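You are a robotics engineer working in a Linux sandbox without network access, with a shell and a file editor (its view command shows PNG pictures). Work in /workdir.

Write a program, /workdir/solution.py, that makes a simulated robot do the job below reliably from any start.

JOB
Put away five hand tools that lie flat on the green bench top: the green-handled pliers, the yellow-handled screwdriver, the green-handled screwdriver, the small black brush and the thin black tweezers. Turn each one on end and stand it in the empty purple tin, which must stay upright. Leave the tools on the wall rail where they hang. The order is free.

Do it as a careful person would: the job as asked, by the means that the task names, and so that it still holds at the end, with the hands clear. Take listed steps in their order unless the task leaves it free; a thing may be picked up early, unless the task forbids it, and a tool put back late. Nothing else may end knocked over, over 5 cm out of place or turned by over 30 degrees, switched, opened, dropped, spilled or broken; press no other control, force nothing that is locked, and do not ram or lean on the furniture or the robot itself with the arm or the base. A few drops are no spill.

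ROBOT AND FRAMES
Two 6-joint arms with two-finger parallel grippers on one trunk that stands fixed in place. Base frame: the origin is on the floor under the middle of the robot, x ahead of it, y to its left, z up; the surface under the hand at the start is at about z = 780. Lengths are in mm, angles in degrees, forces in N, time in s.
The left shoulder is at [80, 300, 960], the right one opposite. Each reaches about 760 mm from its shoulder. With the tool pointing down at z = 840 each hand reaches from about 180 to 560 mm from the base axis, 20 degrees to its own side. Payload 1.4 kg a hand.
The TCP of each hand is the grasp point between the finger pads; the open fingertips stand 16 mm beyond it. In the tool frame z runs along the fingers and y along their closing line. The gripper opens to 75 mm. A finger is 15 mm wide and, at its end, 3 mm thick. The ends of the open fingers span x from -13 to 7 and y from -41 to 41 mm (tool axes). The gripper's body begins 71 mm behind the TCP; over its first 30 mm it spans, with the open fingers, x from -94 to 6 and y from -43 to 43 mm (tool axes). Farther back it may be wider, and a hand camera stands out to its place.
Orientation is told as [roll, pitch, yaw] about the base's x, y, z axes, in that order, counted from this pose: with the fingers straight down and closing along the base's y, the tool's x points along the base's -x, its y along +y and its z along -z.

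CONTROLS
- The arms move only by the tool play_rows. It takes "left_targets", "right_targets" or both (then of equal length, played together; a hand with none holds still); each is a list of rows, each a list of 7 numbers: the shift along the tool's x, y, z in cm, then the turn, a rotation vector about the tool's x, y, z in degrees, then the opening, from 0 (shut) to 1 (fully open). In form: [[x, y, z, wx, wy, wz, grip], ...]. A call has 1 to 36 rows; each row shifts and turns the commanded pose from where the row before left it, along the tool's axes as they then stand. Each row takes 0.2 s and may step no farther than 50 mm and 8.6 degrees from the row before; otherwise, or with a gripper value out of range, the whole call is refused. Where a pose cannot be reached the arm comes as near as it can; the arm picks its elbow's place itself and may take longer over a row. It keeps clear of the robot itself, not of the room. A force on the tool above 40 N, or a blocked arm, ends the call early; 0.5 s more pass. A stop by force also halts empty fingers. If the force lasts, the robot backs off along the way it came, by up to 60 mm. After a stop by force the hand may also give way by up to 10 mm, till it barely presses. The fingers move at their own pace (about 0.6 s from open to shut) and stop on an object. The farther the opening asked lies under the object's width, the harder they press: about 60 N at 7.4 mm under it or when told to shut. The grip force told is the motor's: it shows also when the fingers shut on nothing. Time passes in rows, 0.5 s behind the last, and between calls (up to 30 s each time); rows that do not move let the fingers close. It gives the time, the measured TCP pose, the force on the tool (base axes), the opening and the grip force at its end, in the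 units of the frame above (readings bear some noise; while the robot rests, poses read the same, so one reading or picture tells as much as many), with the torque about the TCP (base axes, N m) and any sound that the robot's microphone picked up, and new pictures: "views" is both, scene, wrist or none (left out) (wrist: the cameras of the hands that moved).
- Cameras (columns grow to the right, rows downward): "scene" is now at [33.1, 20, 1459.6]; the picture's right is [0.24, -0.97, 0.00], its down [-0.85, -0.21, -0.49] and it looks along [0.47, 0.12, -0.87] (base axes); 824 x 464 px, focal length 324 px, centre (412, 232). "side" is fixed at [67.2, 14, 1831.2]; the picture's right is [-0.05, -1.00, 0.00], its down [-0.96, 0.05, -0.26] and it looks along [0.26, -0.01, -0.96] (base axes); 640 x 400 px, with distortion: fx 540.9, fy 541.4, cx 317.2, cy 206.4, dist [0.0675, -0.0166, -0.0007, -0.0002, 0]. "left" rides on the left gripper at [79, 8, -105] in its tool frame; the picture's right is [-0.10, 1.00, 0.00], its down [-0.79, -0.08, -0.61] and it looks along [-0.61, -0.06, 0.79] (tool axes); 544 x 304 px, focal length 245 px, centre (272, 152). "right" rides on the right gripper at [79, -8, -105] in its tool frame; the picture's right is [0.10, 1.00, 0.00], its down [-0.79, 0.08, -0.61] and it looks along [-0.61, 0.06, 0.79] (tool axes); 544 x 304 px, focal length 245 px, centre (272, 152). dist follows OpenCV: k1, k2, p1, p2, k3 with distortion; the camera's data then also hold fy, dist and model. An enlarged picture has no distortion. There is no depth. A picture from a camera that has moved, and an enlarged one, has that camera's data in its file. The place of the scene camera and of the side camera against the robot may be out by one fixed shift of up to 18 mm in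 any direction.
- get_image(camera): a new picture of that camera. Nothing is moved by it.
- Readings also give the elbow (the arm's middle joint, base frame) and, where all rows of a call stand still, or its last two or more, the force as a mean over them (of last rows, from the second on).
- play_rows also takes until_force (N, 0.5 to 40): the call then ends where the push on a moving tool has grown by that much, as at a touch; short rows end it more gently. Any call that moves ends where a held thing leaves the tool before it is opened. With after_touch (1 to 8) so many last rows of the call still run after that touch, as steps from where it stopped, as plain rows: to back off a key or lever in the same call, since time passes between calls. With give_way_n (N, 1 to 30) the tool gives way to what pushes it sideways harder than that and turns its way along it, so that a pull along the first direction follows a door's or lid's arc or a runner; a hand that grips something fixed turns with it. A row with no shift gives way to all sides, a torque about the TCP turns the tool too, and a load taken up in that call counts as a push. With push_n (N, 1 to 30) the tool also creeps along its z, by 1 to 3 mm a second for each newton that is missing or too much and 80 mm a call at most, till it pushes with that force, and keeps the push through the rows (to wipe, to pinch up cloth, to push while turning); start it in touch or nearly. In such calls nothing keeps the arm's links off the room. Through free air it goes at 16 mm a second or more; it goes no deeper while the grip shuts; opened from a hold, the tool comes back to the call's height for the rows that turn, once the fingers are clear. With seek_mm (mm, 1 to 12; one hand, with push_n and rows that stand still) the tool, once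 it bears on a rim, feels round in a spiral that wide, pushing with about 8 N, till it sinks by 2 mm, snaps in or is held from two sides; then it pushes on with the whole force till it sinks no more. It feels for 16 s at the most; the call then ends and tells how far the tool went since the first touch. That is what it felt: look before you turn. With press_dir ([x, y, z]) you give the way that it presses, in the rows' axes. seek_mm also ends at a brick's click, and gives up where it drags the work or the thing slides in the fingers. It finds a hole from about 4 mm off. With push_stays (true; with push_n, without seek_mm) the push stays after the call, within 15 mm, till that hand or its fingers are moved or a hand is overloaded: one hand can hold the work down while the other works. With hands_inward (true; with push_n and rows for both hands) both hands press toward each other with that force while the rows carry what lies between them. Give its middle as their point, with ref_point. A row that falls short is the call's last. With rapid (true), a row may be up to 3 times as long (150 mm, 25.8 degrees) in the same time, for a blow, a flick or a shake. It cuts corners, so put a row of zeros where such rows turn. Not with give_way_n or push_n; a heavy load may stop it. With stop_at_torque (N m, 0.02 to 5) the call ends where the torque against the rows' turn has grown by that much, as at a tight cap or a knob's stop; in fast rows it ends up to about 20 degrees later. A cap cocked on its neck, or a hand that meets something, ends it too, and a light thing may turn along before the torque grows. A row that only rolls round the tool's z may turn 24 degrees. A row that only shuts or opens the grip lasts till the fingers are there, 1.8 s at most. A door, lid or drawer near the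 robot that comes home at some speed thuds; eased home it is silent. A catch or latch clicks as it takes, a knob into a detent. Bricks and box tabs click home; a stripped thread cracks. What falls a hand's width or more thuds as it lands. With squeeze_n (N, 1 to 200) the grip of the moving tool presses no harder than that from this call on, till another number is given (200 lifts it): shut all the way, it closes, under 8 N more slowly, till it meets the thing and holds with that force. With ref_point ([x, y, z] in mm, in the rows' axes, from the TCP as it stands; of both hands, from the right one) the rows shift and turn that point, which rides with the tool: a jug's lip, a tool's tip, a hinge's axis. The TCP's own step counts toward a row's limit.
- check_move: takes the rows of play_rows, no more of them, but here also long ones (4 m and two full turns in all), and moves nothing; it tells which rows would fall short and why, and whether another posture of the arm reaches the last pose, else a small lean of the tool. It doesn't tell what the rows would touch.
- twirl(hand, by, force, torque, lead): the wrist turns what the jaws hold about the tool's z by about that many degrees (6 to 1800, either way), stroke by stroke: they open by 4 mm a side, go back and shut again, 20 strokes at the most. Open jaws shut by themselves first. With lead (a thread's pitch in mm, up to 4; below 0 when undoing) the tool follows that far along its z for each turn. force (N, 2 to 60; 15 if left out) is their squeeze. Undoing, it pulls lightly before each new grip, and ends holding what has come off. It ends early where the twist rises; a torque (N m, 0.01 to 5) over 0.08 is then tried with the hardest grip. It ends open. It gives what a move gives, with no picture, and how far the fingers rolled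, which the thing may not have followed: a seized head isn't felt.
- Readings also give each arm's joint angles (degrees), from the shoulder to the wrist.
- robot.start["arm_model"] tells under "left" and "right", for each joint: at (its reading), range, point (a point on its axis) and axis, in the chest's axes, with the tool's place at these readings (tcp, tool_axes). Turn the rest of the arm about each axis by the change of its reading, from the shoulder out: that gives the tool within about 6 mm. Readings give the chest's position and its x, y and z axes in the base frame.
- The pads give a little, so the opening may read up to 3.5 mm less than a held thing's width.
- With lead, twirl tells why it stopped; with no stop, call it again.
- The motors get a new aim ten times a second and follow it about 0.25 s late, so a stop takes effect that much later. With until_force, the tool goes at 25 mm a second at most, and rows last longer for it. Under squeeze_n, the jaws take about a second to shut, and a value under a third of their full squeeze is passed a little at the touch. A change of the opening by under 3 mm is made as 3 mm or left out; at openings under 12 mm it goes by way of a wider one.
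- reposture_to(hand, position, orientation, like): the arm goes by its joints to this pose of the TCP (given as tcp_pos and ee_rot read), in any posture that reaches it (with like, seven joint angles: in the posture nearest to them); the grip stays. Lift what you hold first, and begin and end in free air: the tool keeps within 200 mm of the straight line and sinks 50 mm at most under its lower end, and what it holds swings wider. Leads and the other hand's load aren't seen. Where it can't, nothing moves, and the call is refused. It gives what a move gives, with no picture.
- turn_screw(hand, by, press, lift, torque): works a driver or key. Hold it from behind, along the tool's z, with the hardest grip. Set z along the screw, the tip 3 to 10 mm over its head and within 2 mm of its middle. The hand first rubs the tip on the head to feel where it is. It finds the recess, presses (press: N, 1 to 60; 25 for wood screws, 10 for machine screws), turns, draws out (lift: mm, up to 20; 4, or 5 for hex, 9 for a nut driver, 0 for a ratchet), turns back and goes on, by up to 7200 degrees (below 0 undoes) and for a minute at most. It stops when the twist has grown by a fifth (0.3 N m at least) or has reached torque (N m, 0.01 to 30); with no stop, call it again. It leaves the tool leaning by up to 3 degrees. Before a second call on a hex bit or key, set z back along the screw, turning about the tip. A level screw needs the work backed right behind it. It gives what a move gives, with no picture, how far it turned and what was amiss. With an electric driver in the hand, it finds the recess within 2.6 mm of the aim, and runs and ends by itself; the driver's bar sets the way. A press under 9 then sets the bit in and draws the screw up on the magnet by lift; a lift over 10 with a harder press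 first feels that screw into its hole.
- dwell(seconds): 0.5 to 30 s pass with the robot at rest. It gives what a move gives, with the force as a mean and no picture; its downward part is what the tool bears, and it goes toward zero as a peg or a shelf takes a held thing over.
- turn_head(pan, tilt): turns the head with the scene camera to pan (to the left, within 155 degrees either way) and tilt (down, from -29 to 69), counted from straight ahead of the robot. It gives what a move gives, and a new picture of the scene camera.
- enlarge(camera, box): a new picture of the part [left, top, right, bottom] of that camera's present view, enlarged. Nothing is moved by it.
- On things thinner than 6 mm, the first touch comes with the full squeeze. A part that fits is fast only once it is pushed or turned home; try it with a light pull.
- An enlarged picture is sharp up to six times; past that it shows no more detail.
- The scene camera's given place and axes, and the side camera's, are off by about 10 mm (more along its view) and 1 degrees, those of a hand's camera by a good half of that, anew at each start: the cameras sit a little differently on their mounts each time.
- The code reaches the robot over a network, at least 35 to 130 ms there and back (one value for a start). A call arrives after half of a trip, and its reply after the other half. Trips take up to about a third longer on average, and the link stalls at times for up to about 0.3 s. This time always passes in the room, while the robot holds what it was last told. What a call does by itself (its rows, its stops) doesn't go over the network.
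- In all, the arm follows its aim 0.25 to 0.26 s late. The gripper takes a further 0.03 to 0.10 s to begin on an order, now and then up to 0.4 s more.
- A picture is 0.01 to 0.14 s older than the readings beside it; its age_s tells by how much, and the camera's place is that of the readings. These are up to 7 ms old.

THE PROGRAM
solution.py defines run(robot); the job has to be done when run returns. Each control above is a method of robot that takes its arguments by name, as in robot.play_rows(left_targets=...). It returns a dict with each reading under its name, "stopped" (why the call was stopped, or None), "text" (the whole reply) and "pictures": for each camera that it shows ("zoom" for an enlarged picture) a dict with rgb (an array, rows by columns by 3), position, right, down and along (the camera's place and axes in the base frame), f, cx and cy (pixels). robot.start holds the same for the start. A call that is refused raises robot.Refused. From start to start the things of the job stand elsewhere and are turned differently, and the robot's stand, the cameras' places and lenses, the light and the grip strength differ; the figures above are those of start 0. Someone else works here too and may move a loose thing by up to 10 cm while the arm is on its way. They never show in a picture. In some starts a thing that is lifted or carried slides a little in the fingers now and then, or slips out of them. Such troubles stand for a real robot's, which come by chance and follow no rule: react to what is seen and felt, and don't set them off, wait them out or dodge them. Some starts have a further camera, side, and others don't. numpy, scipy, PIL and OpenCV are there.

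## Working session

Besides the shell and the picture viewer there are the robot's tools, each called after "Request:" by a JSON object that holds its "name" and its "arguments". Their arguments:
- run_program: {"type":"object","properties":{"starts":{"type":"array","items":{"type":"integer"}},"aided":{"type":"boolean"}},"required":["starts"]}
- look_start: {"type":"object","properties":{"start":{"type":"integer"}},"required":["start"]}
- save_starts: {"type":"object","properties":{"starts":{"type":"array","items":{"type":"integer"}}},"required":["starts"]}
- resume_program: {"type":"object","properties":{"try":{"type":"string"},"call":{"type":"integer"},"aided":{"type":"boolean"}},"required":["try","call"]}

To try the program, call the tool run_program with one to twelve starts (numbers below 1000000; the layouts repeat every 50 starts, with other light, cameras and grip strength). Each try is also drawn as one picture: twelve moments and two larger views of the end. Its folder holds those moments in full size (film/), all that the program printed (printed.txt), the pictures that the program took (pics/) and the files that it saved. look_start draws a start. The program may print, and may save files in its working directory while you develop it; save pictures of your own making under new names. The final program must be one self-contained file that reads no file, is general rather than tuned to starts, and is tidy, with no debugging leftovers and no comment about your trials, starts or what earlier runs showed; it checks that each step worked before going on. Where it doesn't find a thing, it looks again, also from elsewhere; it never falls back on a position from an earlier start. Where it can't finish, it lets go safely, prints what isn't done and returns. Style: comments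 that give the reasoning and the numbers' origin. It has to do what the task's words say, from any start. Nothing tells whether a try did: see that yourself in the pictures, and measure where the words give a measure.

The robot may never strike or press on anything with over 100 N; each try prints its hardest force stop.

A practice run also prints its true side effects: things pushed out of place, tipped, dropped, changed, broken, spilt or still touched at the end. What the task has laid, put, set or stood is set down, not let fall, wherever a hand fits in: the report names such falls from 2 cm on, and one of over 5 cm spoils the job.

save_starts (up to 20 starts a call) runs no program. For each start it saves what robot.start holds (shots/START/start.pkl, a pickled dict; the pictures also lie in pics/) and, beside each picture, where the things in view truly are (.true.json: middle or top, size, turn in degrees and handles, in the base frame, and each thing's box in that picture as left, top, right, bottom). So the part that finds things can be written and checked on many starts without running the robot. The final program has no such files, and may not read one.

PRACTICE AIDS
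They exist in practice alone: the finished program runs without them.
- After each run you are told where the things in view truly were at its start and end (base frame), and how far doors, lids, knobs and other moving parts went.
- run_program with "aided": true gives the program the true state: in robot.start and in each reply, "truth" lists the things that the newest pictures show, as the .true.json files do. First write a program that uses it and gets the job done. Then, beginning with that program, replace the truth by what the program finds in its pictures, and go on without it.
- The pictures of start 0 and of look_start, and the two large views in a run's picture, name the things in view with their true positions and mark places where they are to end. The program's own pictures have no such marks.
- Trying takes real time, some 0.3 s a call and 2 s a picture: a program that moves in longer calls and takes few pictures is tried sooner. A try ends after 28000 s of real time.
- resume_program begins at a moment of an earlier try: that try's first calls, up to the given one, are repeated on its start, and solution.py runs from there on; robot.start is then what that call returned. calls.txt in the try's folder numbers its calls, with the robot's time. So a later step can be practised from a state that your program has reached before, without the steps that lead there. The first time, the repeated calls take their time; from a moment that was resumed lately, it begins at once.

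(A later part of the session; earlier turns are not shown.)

```bash
cd /workdir && cat src/p6_job.py
```

```text
# ---------------------------------------------------------------- the job

ATTEMPTS = 5
SURE = 0.7      # likeness from which a tool counts as found; hose, seam and boards stay under it


def box(xs, ys, zs=(BENCH,)):
    return np.array(list(itertools.product(xs, ys, zs)), float)


def tin_solid(tin, wider=0, higher=0):
    return np.vstack([circle(tin, TIN_RADIUS + wider, height) for height in (BENCH, RIM + higher)])


class Job:
    def __init__(self, robot):
        self.robot, self.calibration = robot, Calibration(robot.start)
        readings = dict(robot.start)
        self.arms = {side: Arm(robot, readings, self.calibration, side) for side in ("left", "right")}
        self.tools, self.stood, self.failures = make_tools(), [], []
        self.head = self.first = self.overview = self.clutter = self.height = self.front = self.tin = self.planner = None

    # ------------------------------------------------------------ looking

    def look(self, points):
        """An enlarged picture from the head that holds the points."""
        pixels = np.clip(self.head.project(points), 0, self.head.shape[::-1])
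        corners = [int(value) for value in (*pixels.min(axis=0), *pixels.max(axis=0))]
        view = View(self.robot.enlarge(camera="scene", box=corners)["pictures"]["zoom"])
        view.pose = self.calibration.head(view.read)
        return view

    def look_over(self):
        """Always the same part of the picture, so that pixels can be compared."""
        self.overview = self.look(box((200, 800), (-420, 420)))

    def look_past(self, arm, points):
        view = self.look(points)
        view.open = ~grow(view.draw(arm_solids(arm.chain, arm.q, arm.pose, round(arm.width))), round(view.lens[0, 0] / 120))
        return view

    def sweep(self, arm):
        """Pictures of the bench from an arm's survey postures, with their joint readings."""
        shots = []
        arm.travel([READY])
        for posture in SURVEY:
            arm.travel([posture])
            shots.append((arm.q, arm.picture()))
        arm.travel([READY, PARKED])
        return shots

    def survey(self):
        """Calibrates both arms and maps what stands on the bench."""
        for arm in self.arms.values():
            arm.begin()
            arm.travel([PARKED])
        self.head = View(self.robot.turn_head(pan=0, tilt=58)["pictures"]["scene"])
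        tiles = [self.look(box(xs, ys)) for xs in ((170, 460), (440, 800)) for ys in ((-20, SIDE), (-SIDE, 20))]
        self.look_over()
        self.first = self.overview
        shots = {side: self.sweep(arm) for side, arm in self.arms.items()}
        self.calibration.learn_all(tiles, shots)
        views = list(tiles)
        for side in shots:
            for q, view in shots[side]:
                view.pose = self.calibration.camera(side, q)
                views.append(view)
        self.height = heights([(view, view.bare & view.open) for view in views])
        self.first.pose = self.calibration.head(self.first.read)
        self.front = NEAR + np.argmax(self.first.plan(self.first.bare)[:, 200:-200].mean(axis=1) > 0.5)

    def find_tin(self):
        self.tin = search_tin(self.overview)
        if self.tin is None:
            for arm in self.arms.values():
                found = [tin for tin in (search_tin(view) for _, view in self.sweep(arm)) if tin is not None]
                if len(found) > 1:
                    self.tin = np.median(found, axis=0)
                    return
            raise Trouble("no upright purple tin is to be seen")

    def find_tools(self):
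        """Updates the places of all tools, also of those that should be in the tin by now.

        The plainest tools go first and are then masked: the brush's handle would pass for the tweezers."""
        view = self.overview
        view.open = ~view.draw([tin_solid(self.tin, 20 * bool(self.stood), 45 * bool(self.stood))])
        if self.clutter is not None:
            view.open &= ~self.clutter
        for tool in sorted(self.tools, key=lambda t: (t.plain, "dull" in t.colours, len(t.pieces) < 8)):
            place, likeness = (None, 0) if tool.place is None else settle_tool(tool, view, tool.place)
            if likeness < SURE + 0.1 and (tool not in self.stood[:-1] or len(self.stood) == len(self.tools)):
                place, likeness = search_tool(tool, view)
            tool.place = place if likeness > SURE else None
            if tool.place is not None:
                view.open &= ~grow(view.draw(tool.solids(tool.lying(*place))), 3)
                if tool in self.stood:
                    self.stood.remove(tool)
        if self.clutter is None and all(tool.place is not None or tool in self.stood for tool in self.tools):
            # Whatever else lies there is never a tool later on.
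            self.clutter = (view.colours["shaded"] | ~view.colours["bench"]) & view.open

    def find_from_hands(self, tool):
        """The head cannot see behind tall things, so the hands look from both sides."""
        for arm in self.arms.values():
            found = []
            for _, view in self.sweep(arm):
                others = [s for t in self.tools if t.place is not None for s in t.solids(t.lying(*t.place))]
                view.open &= ~grow(view.draw(others + [tin_solid(self.tin, 20, 45)]), 3)
                found.append(search_tool(tool, view))
            for (a, one), (b, other) in itertools.combinations(found, 2):
                if min(one, other) > SURE - 0.1 and np.hypot(*(a - b)[:2]) < 12:
                    tool.place = a if one > other else b
                    return
        raise Trouble(f"the {tool.name} cannot be found")

    def map_room(self, tool):
        """Plans with the bench as it is now, less the tool that is to be taken."""
        view = self.overview
        target = grow(view.draw(tool.solids(tool.lying(*tool.place))), 4)
        self.height[np.hypot(CELL_X - self.tin[0], CELL_Y - self.tin[1]) < TIN_RADIUS + 10] = 0
        # What has come to a new place is known from the head alone, so it counts as tall as it could be.
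        new = grow(grow(self.first.bare & ~view.bare & ~view.draw([tin_solid(self.tin, 25, 50)]), -2), 8)
        height = np.where(view.plan(new, BENCH, CELL) > 0.5, np.inf, self.height)
        height = np.minimum(height, heights([(view, view.bare | target)]))
        for other in self.tools:        # shafts and tweezers are too thin for the pictures to give their height
            if other is not tool and other.place is not None:
                x, y, _ = carry(other.lying(*other.place), other.spine).T
                cells = np.clip(np.rint([(x - NEAR) / CELL, (y + SIDE) / CELL]).astype(int).T, 0, np.array(height.shape) - 1)
                np.maximum.at(height, tuple(cells.T), other.axis_height + 4)
        self.planner = Planner(self.calibration, Room(height, self.front, self.tin, bool(self.stood)), self.failures)

    # ------------------------------------------------------------ taking up and laying down

    def go(self, arm, q, grip=None):
        load = () if grip is None else carry(grip.held, grip.tool.spine)
        arm.travel(self.planner.route(arm.side, arm.q, q, round(arm.width), load), pace=1 if grip is None else 0.7)
        if grip is not None and not arm.holds:
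            raise Trouble(f"the {grip.tool.name} slipped from the fingers")

    def go_upright(self, arm, hand, levels):
        """Straight up or down, through heights above a pose."""
        arm.travel([arm.joints(self.planner.raised(arm.side, hand, level)) for level in levels], pace=0.4)

    def sight(self, arm, tool, low):
        """Corrects the tool's place from the hand camera, whose errors are the fingers' own.

        A low hand sees too little bench to calibrate by, and its shadow would lengthen the tweezers."""
        arm.rest()
        view = arm.picture()
        if not low and self.calibration.learn(arm.side, arm.q, view, rough=False):
            view.pose = self.calibration.camera(arm.side, arm.q)
        place, likeness = settle_tool(tool, view, tool.place, reach=3 if low else 6, near=True, slide=2 if low else 30)
        moved = np.hypot(*(place - tool.place)[:2]) > 25 or abs(place[2] - tool.place[2]) > 15
        if likeness < SURE - 0.2 or moved:
            raise Trouble(f"the {tool.name} is not where it was")
        tool.place = place

    def take(self, grip):
        arm, tool = self.arms[grip.side], grip.tool
        arm.travel([READY])
        hover = self.planner.raised(arm.side, grip.hand(tool.place), HOVER)
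        self.go(arm, arm.joints(hover))
        self.sight(arm, tool, low=False)
        arm.set_opening(grip.opening)
        self.go_upright(arm, grip.hand(tool.place), (HOVER - 10, 40, 22))
        self.sight(arm, tool, low=True)
        hand = shifted(grip.hand(tool.place), Z * grip.sink)
        arm.settle(self.planner.raised(arm.side, hand, 18))
        if arm.creep(hand, press=5) > 9:
            raise Trouble("the fingers did not get down to the bench")
        # Closing in two steps centres the tool gently, and gives a leaning hand time to sink.
        sunk = shifted(arm.pose, -Z * grip.sink)
        arm.set_opening(max(grip.width + 6, 13))
        if arm.pose[2, 3] > sunk[2, 3] + 1:
            arm.follow([arm.joints(sunk)], pace=0.05)
        arm.set_opening(0)
        if not arm.holds or abs(arm.width - grip.width) > 6:
            raise Trouble(f"the fingers closed to {arm.width:.0f} mm on the {tool.name}")
        self.go_upright(arm, grip.hand(tool.place), (15, 30, 50, HOVER))

    def lay_down(self, grip, place):
        arm, hand = self.arms[grip.side], grip.hand(place)
        self.go(arm, arm.joints(self.planner.raised(arm.side, hand, HOVER)), grip)
        self.go_upright(arm, hand, (50, 35))
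        # The fingers stay just off the bench, for a leaning finger goes down as it opens.
        if arm.creep(self.planner.raised(arm.side, hand, 20)) > 6 or arm.creep(shifted(hand, (2 + grip.sink) * Z)) > 10:
            raise Trouble(f"the {grip.tool.name} does not get down to the bench")
        arm.set_opening(grip.width + 12)
        grip.tool.place = np.array(place, float)
        self.go_upright(arm, hand, (15, 30, 50, HOVER))

    # ------------------------------------------------------------ standing a tool in the tin

    def examine(self, arm, grip):
        """Measures how the tool hangs in the fingers; it may have swung or slid on the way."""
        arm.rest()
        tool, hand = grip.tool.squeezed, arm.pose
        ends = carry(hand @ grip.held, [0 * X, tool.length * X])
        view = self.look_past(arm, np.vstack([end + box((-50, 50), (-50, 50), (0,)) for end in ends]))
        far = Outline(tool, view, hand @ grip.held, 90, before=self.overview)
        # The hand camera tells a skew from a slide, which the head cannot; but black is lost against the room.
        near = Outline(tool, arm.picture(), hand @ grip.held, 40) if {"green", "yellow"} & set(tool.colours) else None
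        pad = frame(origin=PAD)

        def held(x):
            """x: the hand's own error; the tool's swing between the pads, its skew, and its slides."""
            return pad @ nudge((0, x[6], x[7], 0, x[3], x[4])) @ np.linalg.inv(pad) @ grip.held @ frame(origin=x[5] * X)

        def score(x):
            seen = far.score(shifted(hand @ held(x), x[:3])) + (near.score(hand @ held(x)) if near else 0)
            return seen - 8 * np.sum((x / (3, 3, 3, 15, 4, 8, 1, 3)) ** 2)

        unit_steps = np.eye(8)
        start = max((swing * unit_steps[3] + slide * unit_steps[5] for swing in range(-44, 45, 2) for slide in (-14, 0, 14)), key=score)
        steps = [*(unit_steps * (3, 3, 3, 2, 2, 4, 1, 2))]
        steps += [3 * unit_steps[shift] + angle * unit_steps[spin] for shift in (0, 1) for spin in (3, 4) for angle in (-1.4, 1.4)]
        x, _ = climb(score, start, steps, 3)
        pose = shifted(hand @ held(x), x[:3])
        agree, disagree = far.tally(pose)
        if agree < max(100, disagree):
            raise Trouble(f"the {tool.name} is not seen in the hand")
        grip.held = np.linalg.inv(hand) @ pose

    def check_tin(self, arm):
        """Someone may have moved the tin; tells whether it is where the plan has it."""
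        view = self.look_past(arm, tin_solid(self.tin, 110))
        tin = search_tin(view)
        if tin is None:
            if view.sample(view.open, circle(self.tin, TIN_RADIUS, RIM)).mean() < 0.6:
                return True         # the arm is in the way, and it was seen a moment ago
            raise Trouble("the tin is not to be seen")
        moved = np.linalg.norm(tin - self.tin)
        self.tin = self.planner.room.tin = tin
        return moved < 8

    def lower(self, arm, grip, azimuth, lane):
        """Lowers the tool till it meets something; gives how far its foot then is above where it should get."""
        bottom = max(FLOOR + 2, self.planner.deepest(grip, azimuth, lane))
        mouth = self.planner.in_tin(grip, azimuth, lane, RIM + 12)
        arm.travel(arm.line(mouth), pace=0.4)
        arm.settle(mouth)
        for height in np.linspace(RIM + 12, bottom, 7)[1:]:
            short = arm.creep(self.planner.in_tin(grip, azimuth, lane, height))
            if short > 6:
                break
        return height + short - bottom

    def stand(self, grip):
        arm, tool = self.arms[grip.side], grip.tool
        self.go(arm, arm.joints(self.planner.showing(grip, self.planner.approach(grip)[1], self.overview)), grip)
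        self.examine(arm, grip)
        self.check_tin(arm)
        for _ in range(3):
            cost, azimuth = self.planner.approach(grip)
            if cost == np.inf:
                raise Trouble(f"the {tool.name} hangs so that it cannot be put in")
            self.go(arm, arm.joints(self.planner.in_tin(grip, azimuth, tool.lane, RIM + 65)), grip)
            if self.check_tin(arm):
                break
        else:
            raise Trouble("the tin keeps moving")
        # The room left beside the tool sets how far to the sides other lanes may be tried.
        aside = (TIN_BORE - tool.corners[:, 1].max()) / 3 + 4
        for shift in ((0, 0), (4, aside), (4, -aside), (12, 0)):
            lane = np.add(tool.lane, shift)
            if self.lower(arm, grip, azimuth, lane) < 14:
                break
            arm.travel(arm.line(self.planner.in_tin(grip, azimuth, lane, RIM + 25)), pace=0.4)
        else:
            raise Trouble(f"the {tool.name} does not go down to the tin's floor")
        arm.set_opening(grip.width + 16)
        self.stood.append(tool)
        tool.place, self.planner.room.stocked = None, True
        back = shifted(arm.pose, -50 * arm.pose[:3, 2] + 15 * Z)
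        arm.travel(arm.line(back), pace=0.3)
        arm.travel(arm.line(shifted(back, 60 * Z)), pace=0.6)

    # ------------------------------------------------------------ the whole

    def let_go(self, grip, choice):
        """After a mishap: gets the hand free and high, and puts down what it may still hold."""
        arm, tool = self.arms[grip.side], grip.tool
        foot = carry(arm.pose, grip.foot)
        over_tin = np.linalg.norm(foot[:2] - self.tin) < TIN_RADIUS + 10 and foot[2] < arm.pose[2, 3] - 60
        if arm.opening == 0 and arm.pose[2, 3] < BENCH + 30:
            arm.set_opening(grip.opening)
        elif arm.opening == 0 and over_tin and not arm.holds and tool not in self.stood:
            self.stood.append(tool)     # it slipped out over the tin; the next look tells if it lies outside
        rise = max(BENCH + 90 - arm.pose[2, 3], (RIM + 50 - foot[2]) * over_tin)
        if rise > 5:
            arm.follow(arm.line(self.planner.raised(arm.side, arm.pose, rise)), pace=0.4)
        if arm.holds:
            places = self.planner.free_places(tool)[choice::4]
            costs = [self.planner.grip_cost(grip, place, failures=()) + rank / 50 for rank, place in enumerate(places)]
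            if min(costs, default=np.inf) == np.inf:
                raise Trouble(f"there is no room to lay the {tool.name} down")
            self.lay_down(grip, places[np.argmin(costs)])

    def withdraw(self, grip):
        """Brings the hand back to its side, empty."""
        arm = self.arms[grip.side]
        for attempt in range(4):
            try:
                self.let_go(grip, attempt)
                if np.abs(arm.q - PARKED).max() > 10:
                    self.go(arm, READY)
                    arm.follow([PARKED], opening=75)
                return
            except Trouble as trouble:
                print(f"Backing off: {trouble}.")
        raise Stuck(f"the {arm.side} arm cannot be brought back")

    def put_away(self, tool):
        """One attempt: stands the tool in the tin, or else brings it to where that can be done."""
        if tool.place is None:
            self.find_from_hands(tool)
        self.map_room(tool)
        cost, grip = self.planner.standing_grip(tool, tool.place, tool.rolls)
        goal = None
        if cost > 5:
            fetch = self.planner.fetch(tool)
            if fetch[0] + 3 < cost:
                _, grip, goal = fetch
        if grip is None:
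            raise Trouble(f"there is no room to get at the {tool.name}")
        try:
            self.take(grip)
            if goal is None:
                self.stand(grip)
            else:
                self.lay_down(grip, goal)
        except Trouble:
            self.failures.append(grip)
            raise
        finally:
            self.withdraw(grip)

    def work(self):
        self.survey()
        attempts = dict.fromkeys(self.tools, 0)
        for _ in range(ATTEMPTS * len(self.tools) + 1):
            self.look_over()
            self.find_tin()
            self.find_tools()
            waiting = [tool for tool in self.tools if tool not in self.stood and attempts[tool] < ATTEMPTS]
            if not waiting:
                return
            attempts[waiting[0]] += 1
            try:
                self.put_away(waiting[0])
            except Trouble as trouble:
                print(f"Looking again: {trouble}.")


def run(robot):
    job = Job(robot)
    try:
        job.work()
    except (Trouble, Stuck, robot.Refused) as trouble:
        print(f"Stopped: {trouble}.")
    for tool in job.tools:
        if tool not in job.stood:
            print(f"Not done: {tool.name} not in the tin.")
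```

```bash
cd /workdir && cat src/p2_calib.py src/p3_things.py
```

```text
# ---------------------------------------------------------------- self-calibration

# Where the hand camera's sight grazes the rounded tips of the open fingers, in the tool frame.
FINGERTIPS = np.array([[4.3, -39.0, 14.0], [4.3, 39.0, 14.0]])


@cache
def hand_solids(opening):
    """Fingers, slide and camera as convex solids in the tool frame, from side views of the hand."""
    profile = ((16, -5, 3), (0, -18, 8), (-24, -42, 16), (-46, -72, 24), (-71, -94, 24))    # z, back edge, thickness
    solids = [[(x, side * (opening / 2 + y), z) for z, back, thick in pair for x in (back, 7) for y in (0, thick)]
              for side in (-1, 1) for pair in zip(profile, profile[1:])]
    boxes = [((-94, -60), (side * opening / 2, side * (opening / 2 + 24)), (-46, -71)) for side in (-1, 1)]
    boxes += [((-94, 7), (-46, 46), (-60, -90)), ((-76, -12), (-32, 32), (-90, -165)),
              ((66, 99), (-20, 20), (-105, -138))]
    return [np.array(s, float) for s in solids] + [np.array(list(itertools.product(*b)), float) for b in boxes]


def texture(view, fine):
    """Band-passed plan of a picture, and where it counts.

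    The coarse one is ruled by the things on the bench.  The fine one keeps the
    bench's own mottling and marks alone, since these truly lie in its plane."""
    usable = view.plan(view.open & view.bare if fine else view.open) > 0.99
    rows, columns = np.ogrid[NEAR:FAR, -SIDE:SIDE]
    x, y, z = view.pose[:3, 3]
    usable &= np.hypot(rows - x, columns - y) < 1.5 * (z - BENCH)       # no grazing sight
    usable = grow(usable, -4)
    light = np.log(view.plan(view.rgb[..., 1]) + 10) * usable
    sharp, soft = (blur(light, s) / (blur(usable, s) + 1e-4) for s in (1.3, 6))
    return np.tanh((sharp - soft) * usable / (0.03 if fine else 0.12)), usable


def match_patches(plan, usable, chart, search, stride, half=24):
    """Pairs of bench points: where patches of a plan lie, and where the chart has them."""
    padded = cv2.copyMakeBorder(chart, search, search, search, search, cv2.BORDER_CONSTANT)
    cover = cv2.blur(usable.astype(np.float32), (2 * half, 2 * half))
    pairs = []
    for i, j in itertools.product(range(half, plan.shape[0] - half, stride), range(half, plan.shape[1] - half, stride)):
        if cover[i, j] < 0.5:
            continue
        fit = cv2.matchTemplate(padded[i - half:i + half + 2 * search, j - half:j + half + 2 * search],
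                                plan[i - half:i + half, j - half:j + half], cv2.TM_CCOEFF_NORMED)
        _, top, _, (u, v) = cv2.minMaxLoc(fit)
        if 0.3 < top < 0.999 and min(u, v) > 0 and max(u, v) < 2 * search:
            di, dj = ((b - a) / (2 * (2 * top - a - b) + 1e-9)      # top of a parabola
                      for a, b in ((fit[v - 1, u], fit[v + 1, u]), (fit[v, u - 1], fit[v, u + 1])))
            pairs.append((i, j, i + v + di - search, j + u + dj - search))
    return np.array(pairs).reshape(-1, 4) + (NEAR, -SIDE, NEAR, -SIDE)


def slopes(function, x, columns):
    """Value and forward-difference Jacobian of a function, for the given columns."""
    value = function(x)
    jacobian = np.zeros((len(value), len(x)))
    for column in columns:
        ahead = x.copy()
        ahead[column] += 0.01
        jacobian[:, column] = (function(ahead) - value) / 0.01
    return value, jacobian


class Calibration:
    """Where the head camera, the hands and their cameras truly are.

    x holds the head camera's error (6), and for each arm the joints' offsets
    (6), the camera's error on its mount (6), the joints' sag under the hand's
    weight (6) and their play (6).  SPREAD is how large each may be, after the
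    figures in the robot's description."""

    SPREAD = np.concatenate([[14] * 3, [1, 1, 2]] + 2 * [[1.5] * 6, [5] * 3, [1.2] * 3, [1.5] * 6, [0.25] * 6])

    def __init__(self, start):
        self.x = np.zeros(len(self.SPREAD))
        self.chains = {side: Chain(start, side) for side in ("left", "right")}
        self.blocks = {"left": slice(6, 30), "right": slice(30, 54)}
        self.mounts, self.sightings, self.tips = {}, [], {}
        self.charts = self.charted = self.chart_pose = None

    def error(self, side, loads, x=None):
        offset, _, sag, play = (self.x if x is None else x)[self.blocks[side]].reshape(4, 6)
        return offset + sag * loads + play * np.tanh(loads / 0.01)

    def hand(self, side, q):
        """True pose of the tool frame at joint readings q."""
        chain = self.chains[side]
        return chain.forward(q + self.error(side, chain.loads(q)))

    def joints(self, side, pose, margin=4):
        """Readings that put the tool frame at a pose, or None if there are none within the limits."""
        chain = self.chains[side]
        q = chain.inverse(pose)
        if q is None:
            return None
        q = q - self.error(side, chain.loads(q))
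        return q if (q > chain.low + margin).all() and (q < chain.high - margin).all() else None

    def mount(self, side, x=None):
        return self.mounts[side] @ nudge((self.x if x is None else x)[self.blocks[side]][6:12])

    def camera(self, side, q):
        return self.hand(side, q) @ self.mount(side)

    def head(self, read, x=None):
        x = self.x if x is None else x
        return frame(turn(x[3:6]) @ read[:3, :3], read[:3, 3] + x[:3])

    def chart(self, tiles):
        """Joins the head camera's pictures to the two charts that hand pictures are matched with."""
        self.charted, self.charts = tiles[0], []
        for tile in tiles:
            tile.pose = self.head(tile.read)
        for fine in (False, True):
            plans = [texture(tile, fine) for tile in tiles]
            self.charts.append(sum(p for p, _ in plans) / np.maximum(1, sum(u.astype(np.float32) for _, u in plans)))
        self.chart_pose = self.charted.pose

    def register(self, view, rough):
        """Pixels of a hand picture, with the chart's points that they show; None if they do not agree."""
        first, x = view.pose, np.zeros(6)
        random = np.random.default_rng(0)
        spread = np.array([14, 14, 10, 4, 4, 4.0])

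        def moved(x):
            return frame(turn(x[3:]) @ first[:3, :3], first[:3, 3] + x[:3])

        # Each stage: fine texture or not, search range, spacing of patches, tolerance.
        stages = ((False, 56, 24, 7.0), (False, 14, 22, 3.0))[0 if rough else 2:] + ((True, 9, 20, 1.5), (True, 4, 18, 1.2))
        for fine, search, stride, tolerance in stages:
            view.pose = moved(x)
            pairs = match_patches(*texture(view, fine), self.charts[fine], search, stride)
            if len(pairs) < 8:
                view.pose = first
                return None
            pixels = view.project(np.column_stack([pairs[:, :2], np.full(len(pairs), BENCH)]))
            miss, jacobian = slopes(lambda x: (view.on_bench(pixels, moved(x))[:, :2] - pairs[:, 2:]).ravel(), x, range(6))
            prior = np.diag((tolerance / 2 / spread) ** 2)

            def solve(rows):
                part = jacobian[rows]
                step = -np.linalg.solve(part.T @ part + prior, part.T @ miss[rows] + prior @ x)
                return step, np.linalg.norm((miss + jacobian @ step).reshape(-1, 2), axis=1)

            trials = [solve((2 * random.choice(len(pairs), count)[:, None] + (0, 1)).ravel()) for count in (2, 3) * 100]
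            step, gaps = max(trials, key=lambda t: np.maximum(0, 1 - (t[1] / tolerance) ** 2).sum())
            for _ in range(3):
                step, gaps = solve(np.repeat(gaps < tolerance, 2))
            x = x + step
        view.pose = first
        good = np.flatnonzero(gaps < tolerance)
        if len(good) < max(30, 0.4 * len(pairs)):
            return None
        good = good[::1 + len(good) // 60]
        points = np.column_stack([pairs[good, 2:], np.full(len(good), BENCH)])
        return pixels[good], self.charted.project(points, self.chart_pose)

    def learn(self, side, q, view, rough):
        """Takes in a hand picture; tells whether it could be matched."""
        match = self.register(view, rough)
        if match is not None:
            self.sightings.append((side, q, self.chains[side].loads(q), view, *match))
            self.fit()
        return match is not None

    def learn_all(self, tiles, shots):
        """Takes in the survey: the head's pictures, and for each side its joint readings with their pictures.

        Each match helps to place the other pictures, so those that failed get another go.
        The last goes start from all round, in case the errors exceed the search range."""
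        for side in shots:
            self.find_fingertips(side, [view for _, view in shots[side]])
        self.chart(tiles)
        waiting = {view: (side, q) for side in shots for q, view in shots[side]}
        for go, offset in enumerate((0 * X, 0 * X, 45 * X, -45 * X, 45 * Y, -45 * Y)):
            for view, (side, q) in list(waiting.items()):
                view.pose = shifted(self.camera(side, q), offset)
                if self.learn(side, q, view, rough=True):
                    del waiting[view]
                    self.chart(tiles)
            matches = min(sum(view not in waiting for _, view in shots[side]) for side in shots)
            if go > 0 and matches >= 4:
                break
        if matches < 2:
            raise Trouble("the hands' pictures do not match the head's")

    def find_fingertips(self, side, views):
        """The fingers are what is never green while the bench passes behind them."""
        never = blur(np.mean([v.colours["bench"] | v.colours["green"] for v in views], axis=0) == 0, 0.6) > 0.5
        _, labels, sizes, _ = cv2.connectedComponentsWithStats(never.astype(np.uint8))
        rows, columns = np.nonzero(never & (sizes[labels, cv2.CC_STAT_AREA] > 4000))     # a finger fills 15000 pixels
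        tips = []
        for guess in views[0].project(FINGERTIPS, self.mounts[side]):
            near = np.hypot(columns - guess[0], rows - guess[1]) < 55
            if not near.any():
                raise Trouble(f"the {side} hand's fingers were not made out")
            top = rows[near].min()
            tips.append((columns[near & (rows <= top + 1)].mean(), top - 0.5))
        self.tips[side] = (views[0], np.array(tips))
        self.fit()

    def fit(self):
        """Gauss-Newton on all matches so far, with the spreads as priors."""
        def sighting(x, side, q, loads, view, pixels, chart_pixels):
            camera = self.chains[side].forward(q + self.error(side, loads, x)) @ self.mount(side, x)
            points = self.charted.on_bench(chart_pixels, self.head(self.charted.read, x))
            # Neighbouring patches share their errors, so a picture counts as 12 points good to a pixel.
            return (view.project(points, camera) - pixels).ravel() * np.sqrt(12 / len(pixels))

        def fingertips(x, side, view, pixels):
            return (view.project(FINGERTIPS, self.mount(side, x)) - pixels).ravel() / 0.4

        terms = [(sighting, s) for s in self.sightings] + [(fingertips, (s, *t)) for s, t in self.tips.items()]
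        for _ in range(3):
            normal, pull = np.diag(self.SPREAD ** -2.0), self.x / self.SPREAD ** 2
            for function, data in terms:
                miss, jacobian = slopes(lambda x: function(x, *data), self.x, np.r_[:6, self.blocks[data[0]]])
                normal, pull = normal + jacobian.T @ jacobian, pull + jacobian.T @ miss
            step = np.linalg.solve(normal, pull)
            self.x = self.x - step
            if np.abs(step / self.SPREAD).max() < 0.15:
                break


# ---------------------------------------------------------------- the things and how to find them

def bar(colour, *sections, round_=False):
    """Convex pieces between sections (place along the tool, place across it, half width, half height)."""
    angles = np.radians(np.arange(0, 360, 45))
    ring = np.column_stack([np.cos(angles), np.sin(angles)]) if round_ else np.array([(1, 1), (1, -1), (-1, -1), (-1, 1)])
    rings = [np.column_stack([np.full(len(ring), s), ring * (wide, high) + (across, 0)])
             for s, across, wide, high in sections]
    return [(colour, np.vstack(pair)) for pair in zip(rings, rings[1:])]


def mirrored(pieces):
    return pieces + [(colour, corners * (1, -1, 1)) for colour, corners in pieces]


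class Tool:
    """A hand tool.  Its frame has x along it from one end, and z up as it lies.

    Outlines were measured in enlarged pictures.  A grip is (place along x,
    width there).  By an end grip it can be stood up, since the rest of it then
    reaches the tin's floor; other grips serve to move it on the bench.  lane is
    where its foot goes in the tin: away from the hand, and to the hand's left."""

    def __init__(self, name, pieces, axis_height, end_grips=(), other_grips=(), lane=(0, 0), rolls=(0, -10, 10, -20, 20, -30, 30)):
        self.name, self.pieces, self.axis_height, self.lane, self.rolls = name, pieces, axis_height, lane, rolls
        self.end_grips, self.grips = end_grips, end_grips + other_grips
        self.corners = np.vstack([corners for _, corners in pieces])
        self.length = self.corners[:, 0].max()
        self.colours = sorted({colour for colour, _ in pieces})
        self.plain = self.colours == ["shaded"]
        spine = []
        for _, corners in pieces:
            first, last = (half.mean(axis=0) for half in np.split(corners, 2))
            spine.append(np.linspace(first, last, 2 + int(last[0] - first[0]) // 5))
        self.spine = np.vstack(spine)
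        self.squeezed = self    # its shape in the fingers
        self.place = None       # x, y and heading where it was last seen lying

    def lying(self, x, y, heading):
        """Pose on the bench with its middle at x, y."""
        return frame(turn(Z * heading), (x, y, BENCH + self.axis_height)) @ frame(origin=-X * self.length / 2)

    def solids(self, pose):
        return [carry(pose, corners) for _, corners in self.pieces]


def screwdriver(colour, lane):
    pieces = (bar("grey", (88, 0, 2, 2), (161, 0, 1.7, 1.7), round_=True)
              + bar(f"inlaid {colour}", (13, 0, 9, 9), (56, 0, 9, 9), round_=True)
              + bar(colour, (0, 0, 6, 6), (13, 0, 9, 9), round_=True)
              + bar(colour, (56, 0, 9, 9), (72, 0, 7, 7), (88, 0, 8, 8), round_=True))
    return Tool(f"{colour}-handled screwdriver", pieces, 9, [(24, 19)], [(48, 19), (78, 18), (108, 4)], lane)


def make_tools():
    """In the order of putting away.

    The pliers are nearly as wide as the tin, so they get it empty.  Then short
    goes before long, so that the fingers pass above what stands in it.  A hand
    that leans to the side would twist the flat pliers against the bench."""
    tweezers = Tool("tweezers", bar("shaded", (0, 0, 2, 4), (120, 0, 6, 4)), 4, [(13, 3), (107, 5)], [(40, 4), (80, 5)], (-18, 0))
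    tweezers.squeezed = Tool("tweezers", bar("shaded", (0, 0, 1.5, 4), (120, 0, 1.5, 4)), 4)
    brush = (bar("dull", (0, 0, 5.5, 4), (100, 0, 5.5, 4)) + bar("dull", (115, 0, 11, 4), (140, 0, 11, 4))
             + bar("white", (100, 0, 9.5, 4), (115, 0, 9.5, 4)))
    pliers = (bar("grey", (0, 0, 2.5, 3), (29, 0, 8.5, 4.5), (43, 0, 7, 4.5))
              + mirrored(bar("grey", (43, 3, 3, 2.5), (59, 14, 3, 2.5)))
              + mirrored(bar("green", *[(s, y, 5.5, 5.5) for s, y in
                                        ((59, 14), (85, 22.5), (112, 25.5), (132, 24), (145, 20.5))], round_=True)))
    return [Tool("pliers", pliers, 5.5, [(28, 17)], [], (-6, 0), rolls=(0,)), tweezers,
            Tool("brush", brush, 5.5, [(20, 11), (118, 22)], [(50, 11), (80, 11)], (-20, 0)),
            screwdriver("green", (-22, 8)), screwdriver("yellow", (-22, -8))]


class Outline:
    """Scores poses of a tool by the colours that its outline covers in a picture."""

    def __init__(self, tool, view, around, margin, before=None):
        """before: an older picture of the same camera; what had the colour already is no evidence."""
        self.tool, self.view = tool, view
        pixels = view.project(carry(around, tool.corners))
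        depth = np.linalg.norm(carry(around, X * tool.length / 2) - view.pose[:3, 3])
        self.scale = view.lens[0, 0] / depth
        self.corner = np.clip(pixels.min(axis=0) - margin * self.scale, 0, np.array(view.shape[::-1]) - 2).astype(int)
        end = np.clip(pixels.max(axis=0) + margin * self.scale, self.corner + 2, view.shape[::-1]).astype(int)
        window = np.s_[self.corner[1]:end[1], self.corner[0]:end[0]]
        self.open, self.bench = view.open[window], view.colours["bench"][window]
        self.votes, self.thin = [], np.zeros(view.shape, bool)
        for colour in tool.colours:
            matches = view.colours[colour][window]
            if tool.plain and before is None:       # black that is wider than the tool is something else
                matches = matches & ~grow(grow(matches, -round(11 * self.scale)), round(13 * self.scale))
                self.thin[window] = matches
            votes = np.where(matches, 1.0, np.where(self.bench, -1.0, -0.2))
            if before is not None:
                warp = view.lens @ view.read[:3, :3].T @ before.read[:3, :3] @ np.linalg.inv(before.lens)
                old = cv2.warpPerspective(before.colours[colour].astype(np.uint8), warp, view.shape[::-1])
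                votes[(votes > 0) & (old[window] > 0)] = 0
            self.votes.append((votes * self.open).astype(np.float32))
        self.splits = np.cumsum([len(corners) for _, corners in tool.pieces])[:-1]

    def masks(self, pose):
        pixels = np.rint(8 * (self.view.project(carry(pose, self.tool.corners)) - self.corner)).astype(np.int32)
        masks = [np.zeros(self.open.shape, np.uint8) for _ in self.votes]
        for (colour, _), corners in zip(self.tool.pieces, np.split(pixels, self.splits)):
            cv2.fillConvexPoly(masks[self.tool.colours.index(colour)], cv2.convexHull(corners), 1, shift=3)
        return masks

    def score(self, pose):
        """Area that agrees less area that does not, in square millimetres."""
        return sum(cv2.mean(votes, mask)[0] * cv2.countNonZero(mask)
                   for votes, mask in zip(self.votes, self.masks(pose))) / self.scale ** 2

    def tally(self, pose):
        """Areas within the outline that speak for and against the pose."""
        votes = np.concatenate([votes[mask > 0] for votes, mask in zip(self.votes, self.masks(pose))])
        return (votes > 0).sum() / self.scale ** 2, (votes < 0).sum() / self.scale ** 2

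    def likeness(self, pose, near):
        """From 0 to 1: every colour fills its place and stops at its edge.

        From near, the picture cuts the tool off and shiny parts mirror the hand, so there the areas rule."""
        masks = self.masks(pose)
        whole = np.any(masks, axis=0)
        outside = ~grow(whole, round(self.scale) + 1) & self.open
        shares, areas = [], []
        for votes, mask in zip(self.votes, masks):
            body, rim = (mask > 0) & self.open, grow(mask, round(3 * self.scale) + 2) & outside
            if body.sum() > 12 and rim.any():
                shares.append(grow(votes > 0, 1 + near)[body].mean() * (1 - votes[rim].mean()) / 2)
                areas.append(body.sum())
        if not shares:
            return 0.0
        shown = self.view.sample(self.view.open, carry(pose, self.tool.spine)).mean()
        if near:
            return np.average(shares, weights=areas) * min(1, shown / 0.15)
        return np.prod(shares) ** (1 / len(shares)) * min(1, shown / 0.5, self.open[whole].mean() / 0.5)

    def streak(self, pose):
        """Along a thin black tool, from 30 mm before it to 30 mm past it: 1 on black, -1 off it, 0 where hidden."""
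        stations = np.arange(-30, self.tool.length + 30)
        points = carry(pose, [(s, y, z) for s in stations for z in (-3, 3) for y in range(-7, 8)])
        black = self.view.sample(self.thin, points).reshape(len(stations), 2, -1).any(axis=2).all(axis=1)
        shown = self.view.sample(self.view.open, points).reshape(len(stations), -1).all(axis=1)
        return shown * np.where(black, 1, -1)


def settle_tool(tool, view, guess, reach=4.0, near=False, slide=30):
    """Refines a place (x, y, heading) on the bench; gives it with its likeness."""
    outline = Outline(tool, view, tool.lying(*guess), 30 + 4 * reach)

    def score(place):
        """A hand camera may see neither end of the tool; the guess holds where the picture says little."""
        return outline.score(tool.lying(*place)) - 0.5 * near * np.sum((place - guess) ** 2)

    along, across, _ = turn(Z * guess[2]).T
    steps = [across, Z, across + 0.9 * Z, across - 0.9 * Z] + [along] * (not tool.plain)
    place, _ = climb(score, guess, reach * np.array(steps), 5)
    if not tool.plain:
        return place, outline.likeness(tool.lying(*place), near)
    # Its area says little about where it ends, so it is slid till it ends where the black does.
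    slides = np.arange(-30, 31)
    fits = np.convolve(outline.streak(tool.lying(*place)), np.ones(int(tool.length)), "valid") - 0.1 * np.abs(slides)
    fits[np.abs(slides) > slide] = -np.inf
    place, _ = climb(score, place + slides[fits.argmax()] * (turn(Z * place[2]) @ X), steps, 3)
    black = outline.streak(tool.lying(*place)) > 0
    runs_on = 0 if near else max(black[:24].mean(), black[-24:].mean())     # as a seam or a cable does
    return place, outline.likeness(tool.lying(*place), near) * (1 - runs_on / 3)


def search_tool(tool, view, cell=2):
    """The likeliest place of a tool in a picture and its likeness: a sweep of top views, then the outline."""
    height = BENCH + tool.axis_height
    plans = {c: view.plan(view.colours[c] & view.open, height, cell) for c in (*tool.colours, "bench")}
    if tool.plain:      # with no colour of its own, it is told from hose and seam by ending
        dark = plans["shaded"] > 0.2
        _, labels, boxes, _ = cv2.connectedComponentsWithStats((dark & ~grow(grow(dark, -6), 8)).astype(np.uint8))
        plans["shaded"] *= (np.hypot(*boxes[:, 2:4].T) * cell < 1.4 * tool.length)[labels]
    half = int(tool.length / 2 + 14) // cell
    best = np.zeros(plans["bench"].shape, np.float32)
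    headings = np.zeros(best.shape)
    for heading in range(0, 360, 5):
        pose = frame(turn(Z * heading)) @ frame(origin=-X * tool.length / 2)
        stamps = {c: np.zeros((2 * half + 1,) * 2, np.uint8) for c in tool.colours}
        for colour, corners in tool.pieces:
            cells = np.rint(8 * (carry(pose, corners)[:, 1::-1] / cell + half)).astype(np.int32)
            cv2.fillConvexPoly(stamps[colour], cv2.convexHull(cells), 1, shift=3)
        whole = np.any(list(stamps.values()), axis=0)
        stamps["bench"] = grow(whole, 4) & ~grow(whole, 2)
        shares = {c: np.maximum(0, cv2.filter2D(plans[c], -1, stamp / stamp.sum(), borderType=cv2.BORDER_CONSTANT))
                  for c, stamp in stamps.items()}
        fit = shares.pop("bench") * np.prod(list(shares.values()), axis=0) ** (1 / len(tool.colours))
        headings[fit > best] = heading
        best = np.maximum(best, fit)
    found = []
    for _ in range(4):
        i, j = np.unravel_index(best.argmax(), best.shape)
        best[max(0, i - 12):i + 13, max(0, j - 12):j + 13] = 0
        found += [settle_tool(tool, view, (NEAR + cell * i, cell * j - SIDE, headings[i, j] + flip)) for flip in (0, 180)]
    return max(found, key=lambda f: f[1])


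def circle(centre, radius, height, count=48):
    angles = np.linspace(0, 2 * np.pi, count, endpoint=False)
    return np.column_stack([centre[0] + radius * np.cos(angles), centre[1] + radius * np.sin(angles),
                            np.full(count, height)])


def search_tin(view):
    """Middle of the upright, open purple tin, or None: a bright ring at rim height on a purple wall."""
    bright = view.plan(view.colours["white"] & view.open, RIM)
    radius = np.hypot(*np.ogrid[-50:51, -50:51])
    band = (TIN_RADIUS + TIN_BORE) / 2
    ring, inside = np.abs(radius - band) < 1.6, np.abs(radius - band + 6) < 1.6
    fit = cv2.filter2D(bright, -1, ring / ring.sum() - inside / inside.sum())
    light = blur(view.rgb.min(axis=2), 0.8)

    def contrast(centre):
        """The rim is the bright line between its two edges."""
        rim, inner, outer = (ndimage.map_coordinates(light, view.project(circle(centre, band + r, RIM, 120)).T[::-1], order=1)
                             for r in (0, -3, 3))
        return np.clip(2 * rim - inner - outer, -150, 300).mean()

    for _ in range(4):
        _, top, _, (j, i) = cv2.minMaxLoc(fit)
        if top < 0.3:
            break
        fit[max(0, i - 20):i + 21, max(0, j - 20):j + 21] = 0
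        centre, _ = climb(contrast, (NEAR + i, j - SIDE), np.eye(2))
        wall = np.vstack([circle(centre, TIN_RADIUS, BENCH + h) for h in range(10, 100, 10)])
        facing = (wall[:, :2] - centre) @ unit(view.pose[:2, 3] - centre) > 0.4 * TIN_RADIUS
        shown = view.sample(view.open, wall[facing])
        if view.sample(view.colours["purple"], wall[facing][shown]).sum() >= 0.25 * shown.sum():
            return centre
    return None
```

```bash
cd /workdir && cat dev/debug.py dev/t16.py dev/sub.py dev/brief.sh; ls runs | tail -20; cat runs/016_start57/log.txt | tail -40; ls runs/016_start57
```

```text
# ======== development hooks (never in the final program)
import time as _time, os as _os, sys as _sys, threading as _th, traceback as _tb, pickle as _pk
np.set_printoptions(suppress=True, precision=1, linewidth=200)
class _Proxy:
    def __init__(s, r): s.r, s.start, s.Refused, s.t, s.n, s.truth, s.seen = r, r.start, r.Refused, 0, 0, {}, set()
    def __getattr__(s, name):
        def call(**kw):
            rep = getattr(s.r, name)(**kw); s.n += 1; s.t = rep.get('time_s', s.t)
            if rep.get('stopped'): _log('  STOP', rep['stopped'][:250])
            if name == 'play_rows':
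                lines = [l for l in rep['text'].split('\n') if not l.startswith(('time_s', 'left_', 'right_', 'chest', 'head pan')) and 'joints allow' not in l]
                if ' '.join(lines) not in s.seen: s.seen.add(' '.join(lines)); _log('  TEXT', ' | '.join(lines)[:300])
            if 'truth' in rep: s.truth = rep['truth']
            return rep
        return call
_P = None; _LOG = open('log.txt', 'w'); _N = [0]; _BRIEF = []
def _log(*a):
    print('%5.0f c%d' % (_P.t, _P.n), *a, file=_LOG, flush=True)
def _wrap(cls, name, before=None, after=None):
    f = getattr(cls, name) if not isinstance(cls, dict) else cls[name]
    def g(*a, **k):
        if before: before(*a, **k)
        try: r = f(*a, **k)
        except Trouble as e:
            if not getattr(e, 'told', 0): e.told = 1; _log('  TROUBLE in', name, e); _BRIEF.append('T:' + str(e)[:60])
            raise
        if after: after(r, *a, **k)
        return r
    if isinstance(cls, dict): cls[name] = g
    else: setattr(cls, name, g)
def _save(tag, view, solids=(), more=()):
    im = view.rgb[..., ::-1].copy(); im[~view.open] = im[~view.open] // 2 + np.array([60, 0, 0], np.uint8)
    for group, col in ((more, (255, 255, 0)), (solids, (0, 0, 255))):
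        for c in group: cv2.polylines(im, [cv2.convexHull(np.rint(view.project(c)).astype(np.int32))], True, col)
    _N[0] += 1; cv2.imwrite('d%02d_%s.jpg' % (_N[0], tag), im)
def _g(g): return None if g is None else (g.tool.name[:8], g.side, g.along, g.sense, g.tilt, g.roll)
_LAST = {}
def _settled(r, tool, view, place, reach=4.0, near=False, slide=30):
    if near:
        _log('  sight', r[0], 'moved', r[0] - place, 'like %.2f' % r[1]); _save('sight_' + tool.name[:5], view, tool.solids(tool.lying(*r[0])))
_wrap(globals(), 'settle_tool', after=_settled)
_wrap(globals(), 'search_tool', after=lambda r, t, v: _log('  search', t.name[:8], r[0], '%.2f' % r[1]))
_wrap(globals(), 'search_tin', after=lambda r, v: (_log('  tin', r), _save('tin', v, [] if r is None else [circle(r, 38, RIM)])))
_wrap(Calibration, 'learn', after=lambda r, c, side, q, v, rough: r or _log('  no match', side))
_wrap(Planner, 'fetch', after=lambda r, *a: _log('  fetch %.1f' % r[0], _g(r[1]), r[2]))
_wrap(Job, 'survey', after=lambda r, j: _log('survey', j.calibration.x[:6], 'cpu %.0f' % _time.process_time()))
_wrap(Job, 'put_away', before=lambda j, t: _log('PUT', t.name, t.place))
_wrap(Job, 'take', before=lambda j, g: (_log(' take', _g(g)), _BRIEF.append(g.tool.name[:3] + g.side[0].upper())), after=lambda r, j, g: _log('  lifted, width', j.arms[g.side].width))
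_wrap(Arm, 'creep', before=lambda a, p, press=0: _LAST.update(n=_P.n), after=lambda r, a, p, press=0: _log('   creep%d x%d' % (press, _P.n - _LAST['n']), 'z %.0f' % p[2, 3], 'short %.1f' % r, (a.pose[:3, 3] - p[:3, 3])[:2], a.readings[a.side + '_force'], 'w', a.width))
_wrap(Arm, 'rest', before=lambda a: _LAST.update(n=_P.n, q=a.q), after=lambda r, a: _P.n - _LAST['n'] > 1 and _log('   rest x%d' % (_P.n - _LAST['n']), a.q - _LAST['q'], 'q', a.q))
_wrap(Job, 'lay_down', before=lambda j, g, p: (_log(' lay', p), _BRIEF.append('lay')))
_wrap(Job, 'stand', after=lambda r, j, g: (_log(' stood'), _BRIEF.append('ok')))
_wrap(Job, 'look_past', after=lambda r, *a: _LAST.update(view=r))
_wrap(Outline, 'tally', after=lambda r, o, p: (_log('  tally', np.array(r)), _save('hand_' + o.tool.name[:5], o.view, o.tool.solids(p), o.tool.solids(_LAST['nominal']))))
def _exam(r, j, a, g):
    d = np.linalg.inv(_LAST['nominal']) @ a.pose @ g.held
    if {'green', 'yellow'} & set(g.tool.colours): _save('wrist', _LAST['wrist'], g.tool.solids(a.pose @ g.held))
    _log('  examined: foot moved', carry(a.pose, g.foot) - _LAST['foot'], 'turn', rotation_vector(d[:3, :3]), 'foot', carry(a.pose, g.foot), 'q', a.q)
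_wrap(Job, 'examine', before=lambda j, a, g: _LAST.update(nominal=a.pose @ g.held, foot=carry(a.pose, g.foot)), after=_exam)
_wrap(Job, 'lower', after=lambda r, j, a, g, az, lane: _log('  lowered: left %.1f' % r, 'az %.0f' % az, lane, 'foot', carry(a.pose, g.foot) - (*j.tin, BENCH), a.readings[a.side + '_force']))
_wrap(Arm, 'picture', after=lambda r, a: _LAST.update(wrist=r))
_lower = Job.lower
def _mouth(r, a, pose, within=2.0):
    if 'lowering' in _LAST:
        j, g = _LAST.pop('lowering'); v = j.look_past(a, tin_solid(j.tin, 20, 100))
        _save('mouth', v, g.tool.solids(a.pose @ g.held), [circle(j.tin, 38, RIM)])
_wrap(Job, 'lower', before=lambda j, a, g, az, lane: _LAST.update(lowering=(j, g)) if MOUTH else None)
_wrap(Arm, 'settle', after=_mouth)
MOUTH = True
_run = run
def run(robot):
    global _P
    _P = _Proxy(robot); main = _th.get_ident()
    def kill():
        print('WATCHDOG'); _tb.print_stack(_sys._current_frames()[main], file=_sys.stdout); _sys.stdout.flush(); _os._exit(1)
    t = _th.Timer(WATCHDOG, kill); t.daemon = True; t.start()
    try: _run(_P)
    finally: print(' '.join(_BRIEF), '| t %.0f calls %d cpu %.0f' % (_P.t, _P.n, _time.process_time()))
WATCHDOG = 2400
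from t13 import *
def make_job(d, which=1):
    cal,tiles,shots=survey_data(d); cal.learn_all(tiles,shots)
    j=Job.__new__(Job); j.calibration=cal; j.tools,j.stood,j.failures=make_tools(),[],[]; j.clutter=None
    views=list(tiles)
    for side in shots:
        for q,v in shots[side]: v.pose=cal.camera(side,q); views.append(v)
    j.height=heights([(v,v.bare&v.open) for v in views])
    zs=[pic(f) for f in sorted(glob.glob(d+'/pics/*zoom.png'))[4:]]
    ov=[z for z in zs if abs(z.lens[0,0]-zs[0].lens[0,0])<0.01]
    for z in ov: z.pose=cal.head(z.read)
    j.first=ov[0]; j.overview=ov[which]; j.front=NEAR+np.argmax(j.first.plan(j.first.bare)[:,200:-200].mean(axis=1)>0.5)
    j.find_tin(); j.find_tools(); return j
if __name__=='__main__':
    j=make_job('/workdir/runs/'+sys.argv[1]); T=j.tools[1]; j.map_room(T); P=j.planner
    print(T.place)
    rows=[]
    for side,(along,width),sense,tilt,roll in itertools.product(['left'],T.grips,(1,-1),range(-40,50,10),range(-50,51,10)):
        g=Grip(side,T,along,width,sense,tilt,roll); c=P.grip_cost(g,T.place)
        h=shifted(g.hand(T.place),Z*g.sink); q=j.calibration.joints(side,h)
        if c<np.inf: rows.append((c,along,sense,tilt,roll,clearance(P.room,j.calibration.chains[side],q,h,g.opening),q))
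    for r in sorted(rows,key=lambda r:r[0])[:22]: print('%.1f'%r[0],r[1:5],'gap %.1f'%r[5],r[6])
    hm=np.clip(j.height*2,0,255).astype(np.uint8)[::-1,::-1]; cv2.imwrite('/workdir/v/a.png',cv2.resize(hm,None,fx=4,fy=4,interpolation=0))
def sub(path, old, new):
    path='/workdir/'+path; s=open(path).read(); assert s.count(old)==1, (path, old[:60], s.count(old)); open(path,'w').write(s.replace(old,new))
def between(path, start, end, new):
    path='/workdir/'+path; s=open(path).read(); assert s.count(start)==1,(start,s.count(start)); a=s.index(start); b=s.index(end,a) if end else len(s); open(path,'w').write(s[:a]+new+s[b:])
P1,P2,P3,P4,P5,P6='src/p1_base.py src/p2_calib.py src/p3_things.py src/p4_plan.py src/p5_arm.py src/p6_job.py'.split(); D='dev/debug.py'
#!/bin/sh
# usage: brief.sh 010  -> unusual lines of the logs
for d in /workdir/runs/$1_start*; do echo "== $(basename $d)"; awk '
/TROUBLE|STOP|TEXT ./ {print substr($0,1,230); next}
/ take| fetch| lay/ {print; next}
/sight/ {l=$NF; if (l<0.75) print; next}
/creep/ {for(i=1;i<=NF;i++) if($i=="short") s=$(i+1); if (s>4.5||s<-4.5) print; next}
/examined/ {print substr($0,1,90); next}
/lowered/ {print substr($0,1,90); next}
' $d/log.txt; done
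013_start6
013_start9
014_start14
014_start15
014_start16
014_start17
014_start18
014_start6
015_start17
015_start19
015_start50
015_start51
015_start52
015_start53
016_start54
016_start55
016_start57
016_start58
016_start60
016_start61
    4 c2   TEXT 
   79 c38   no match right
   79 c38 survey [ -5.9  -3.8 -17.1  -0.2   0.2  -0.1] cpu 9
   79 c39   tin [559.5  37.8]
   79 c39   search pliers [ 466.5 -235.   271.2] 0.92
   79 c39   search green-ha [ 417.  -254.   270.5] 0.94
   79 c39   search yellow-h [435.8 -74.5 269.8] 0.84
   79 c39   search brush [339.3 -59.9  39.7] 0.76
   79 c39   search tweezers [649.9 262.8 106.5] 0.96
   79 c39 PUT pliers [ 466.5 -235.   271.2]
   79 c39  take ('pliers', 'right', 28, 1, 10, 0)
  104 c43   sight [ 468.  -233.5  270. ] moved [ 1.5  1.5 -1.2] like 0.99
  108 c47   sight [ 467.4 -235.   269.6] moved [-0.6 -1.5 -0.4] like 0.99
  113 c51    creep5 x1 z 796 short 1.3 [-1.3  0.6] [3.3, 1.5, 4.9] w 42.9
  118 c54   lifted, width 16.5
  124 c58   tally [1253.7  233.6]
  124 c58   examined: foot moved [ 6.4 -3.9  1.9] turn [-0.8 -1.   3.6] foot [ 518.7 -127.5  834.5] q [ 11.1  20.5 108.4  -8.7  51.3 -14.4]
  124 c59   tin [559.   38.6]
  128 c61   tin [559.   38.6]
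  135 c67    creep0 x1 z 1003 short -1.5 [-1.4 -0.5] [0.4, -0.5, 0.6] w 16.5
  136 c68    creep0 x1 z 983 short 0.2 [0.9 0.3] [0.8, 0.3, 1.9] w 16.5
  138 c69    creep0 x1 z 963 short 1.3 [ 0.1 -0.5] [-0.2, -1.2, 1.7] w 16.5
  139 c70    creep0 x1 z 943 short -1.8 [-1.7 -0.8] [-3.9, -1.1, 0.9] w 16.5
  140 c71    creep0 x1 z 923 short -0.3 [ 1.9 -0.4] [0.0, 0.0, 1.7] w 16.5
  144 c74    creep0 x3 z 902 short 5.0 [3.6 3.1] [-5.4, -3.2, 0.2] w 16.5
  144 c74   lowered: left 5.0 az 54 [-6  0] foot [ 2.5  0.1 11. ] [-5.4, -3.2, 0.2]
  149 c77  stood
  156 c81   tin [559.   38.4]
  156 c81   search pliers [ 435.3 -253.3   78.6] 0.36
  156 c81   search brush [342.1 -58.8  40.5] 0.87
  156 c81 PUT tweezers [648.  263.3 107. ]
  156 c81   fetch 25.4 ('tweezers', 'left', 13, -1, 0, -20) (420, 90, 60)
  156 c81  take ('tweezers', 'left', 13, -1, 0, -20)
  169 c85   sight [656.2 263.7 107.6] moved [8.3 0.4 0.5] like 0.95
  175 c89    rest x2 [0.  0.1 0.2 0.  0.  0. ] q [  5.3  71.3  31.5  55.8  96.1 109.3]
  175 c90   sight [653.  261.7 112.8] moved [-3.2 -2.1  5.2] like 0.59
calls.txt
d01_tin.jpg
d02_sight_plier.jpg
d03_sight_plier.jpg
d04_hand_plier.jpg
d05_wrist.jpg
d06_tin.jpg
d07_tin.jpg
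d08_mouth.jpg
d09_tin.jpg
d10_sight_tweez.jpg
d11_sight_tweez.jpg
film
film.png
log.txt
pics
printed.txt
solution.py
```

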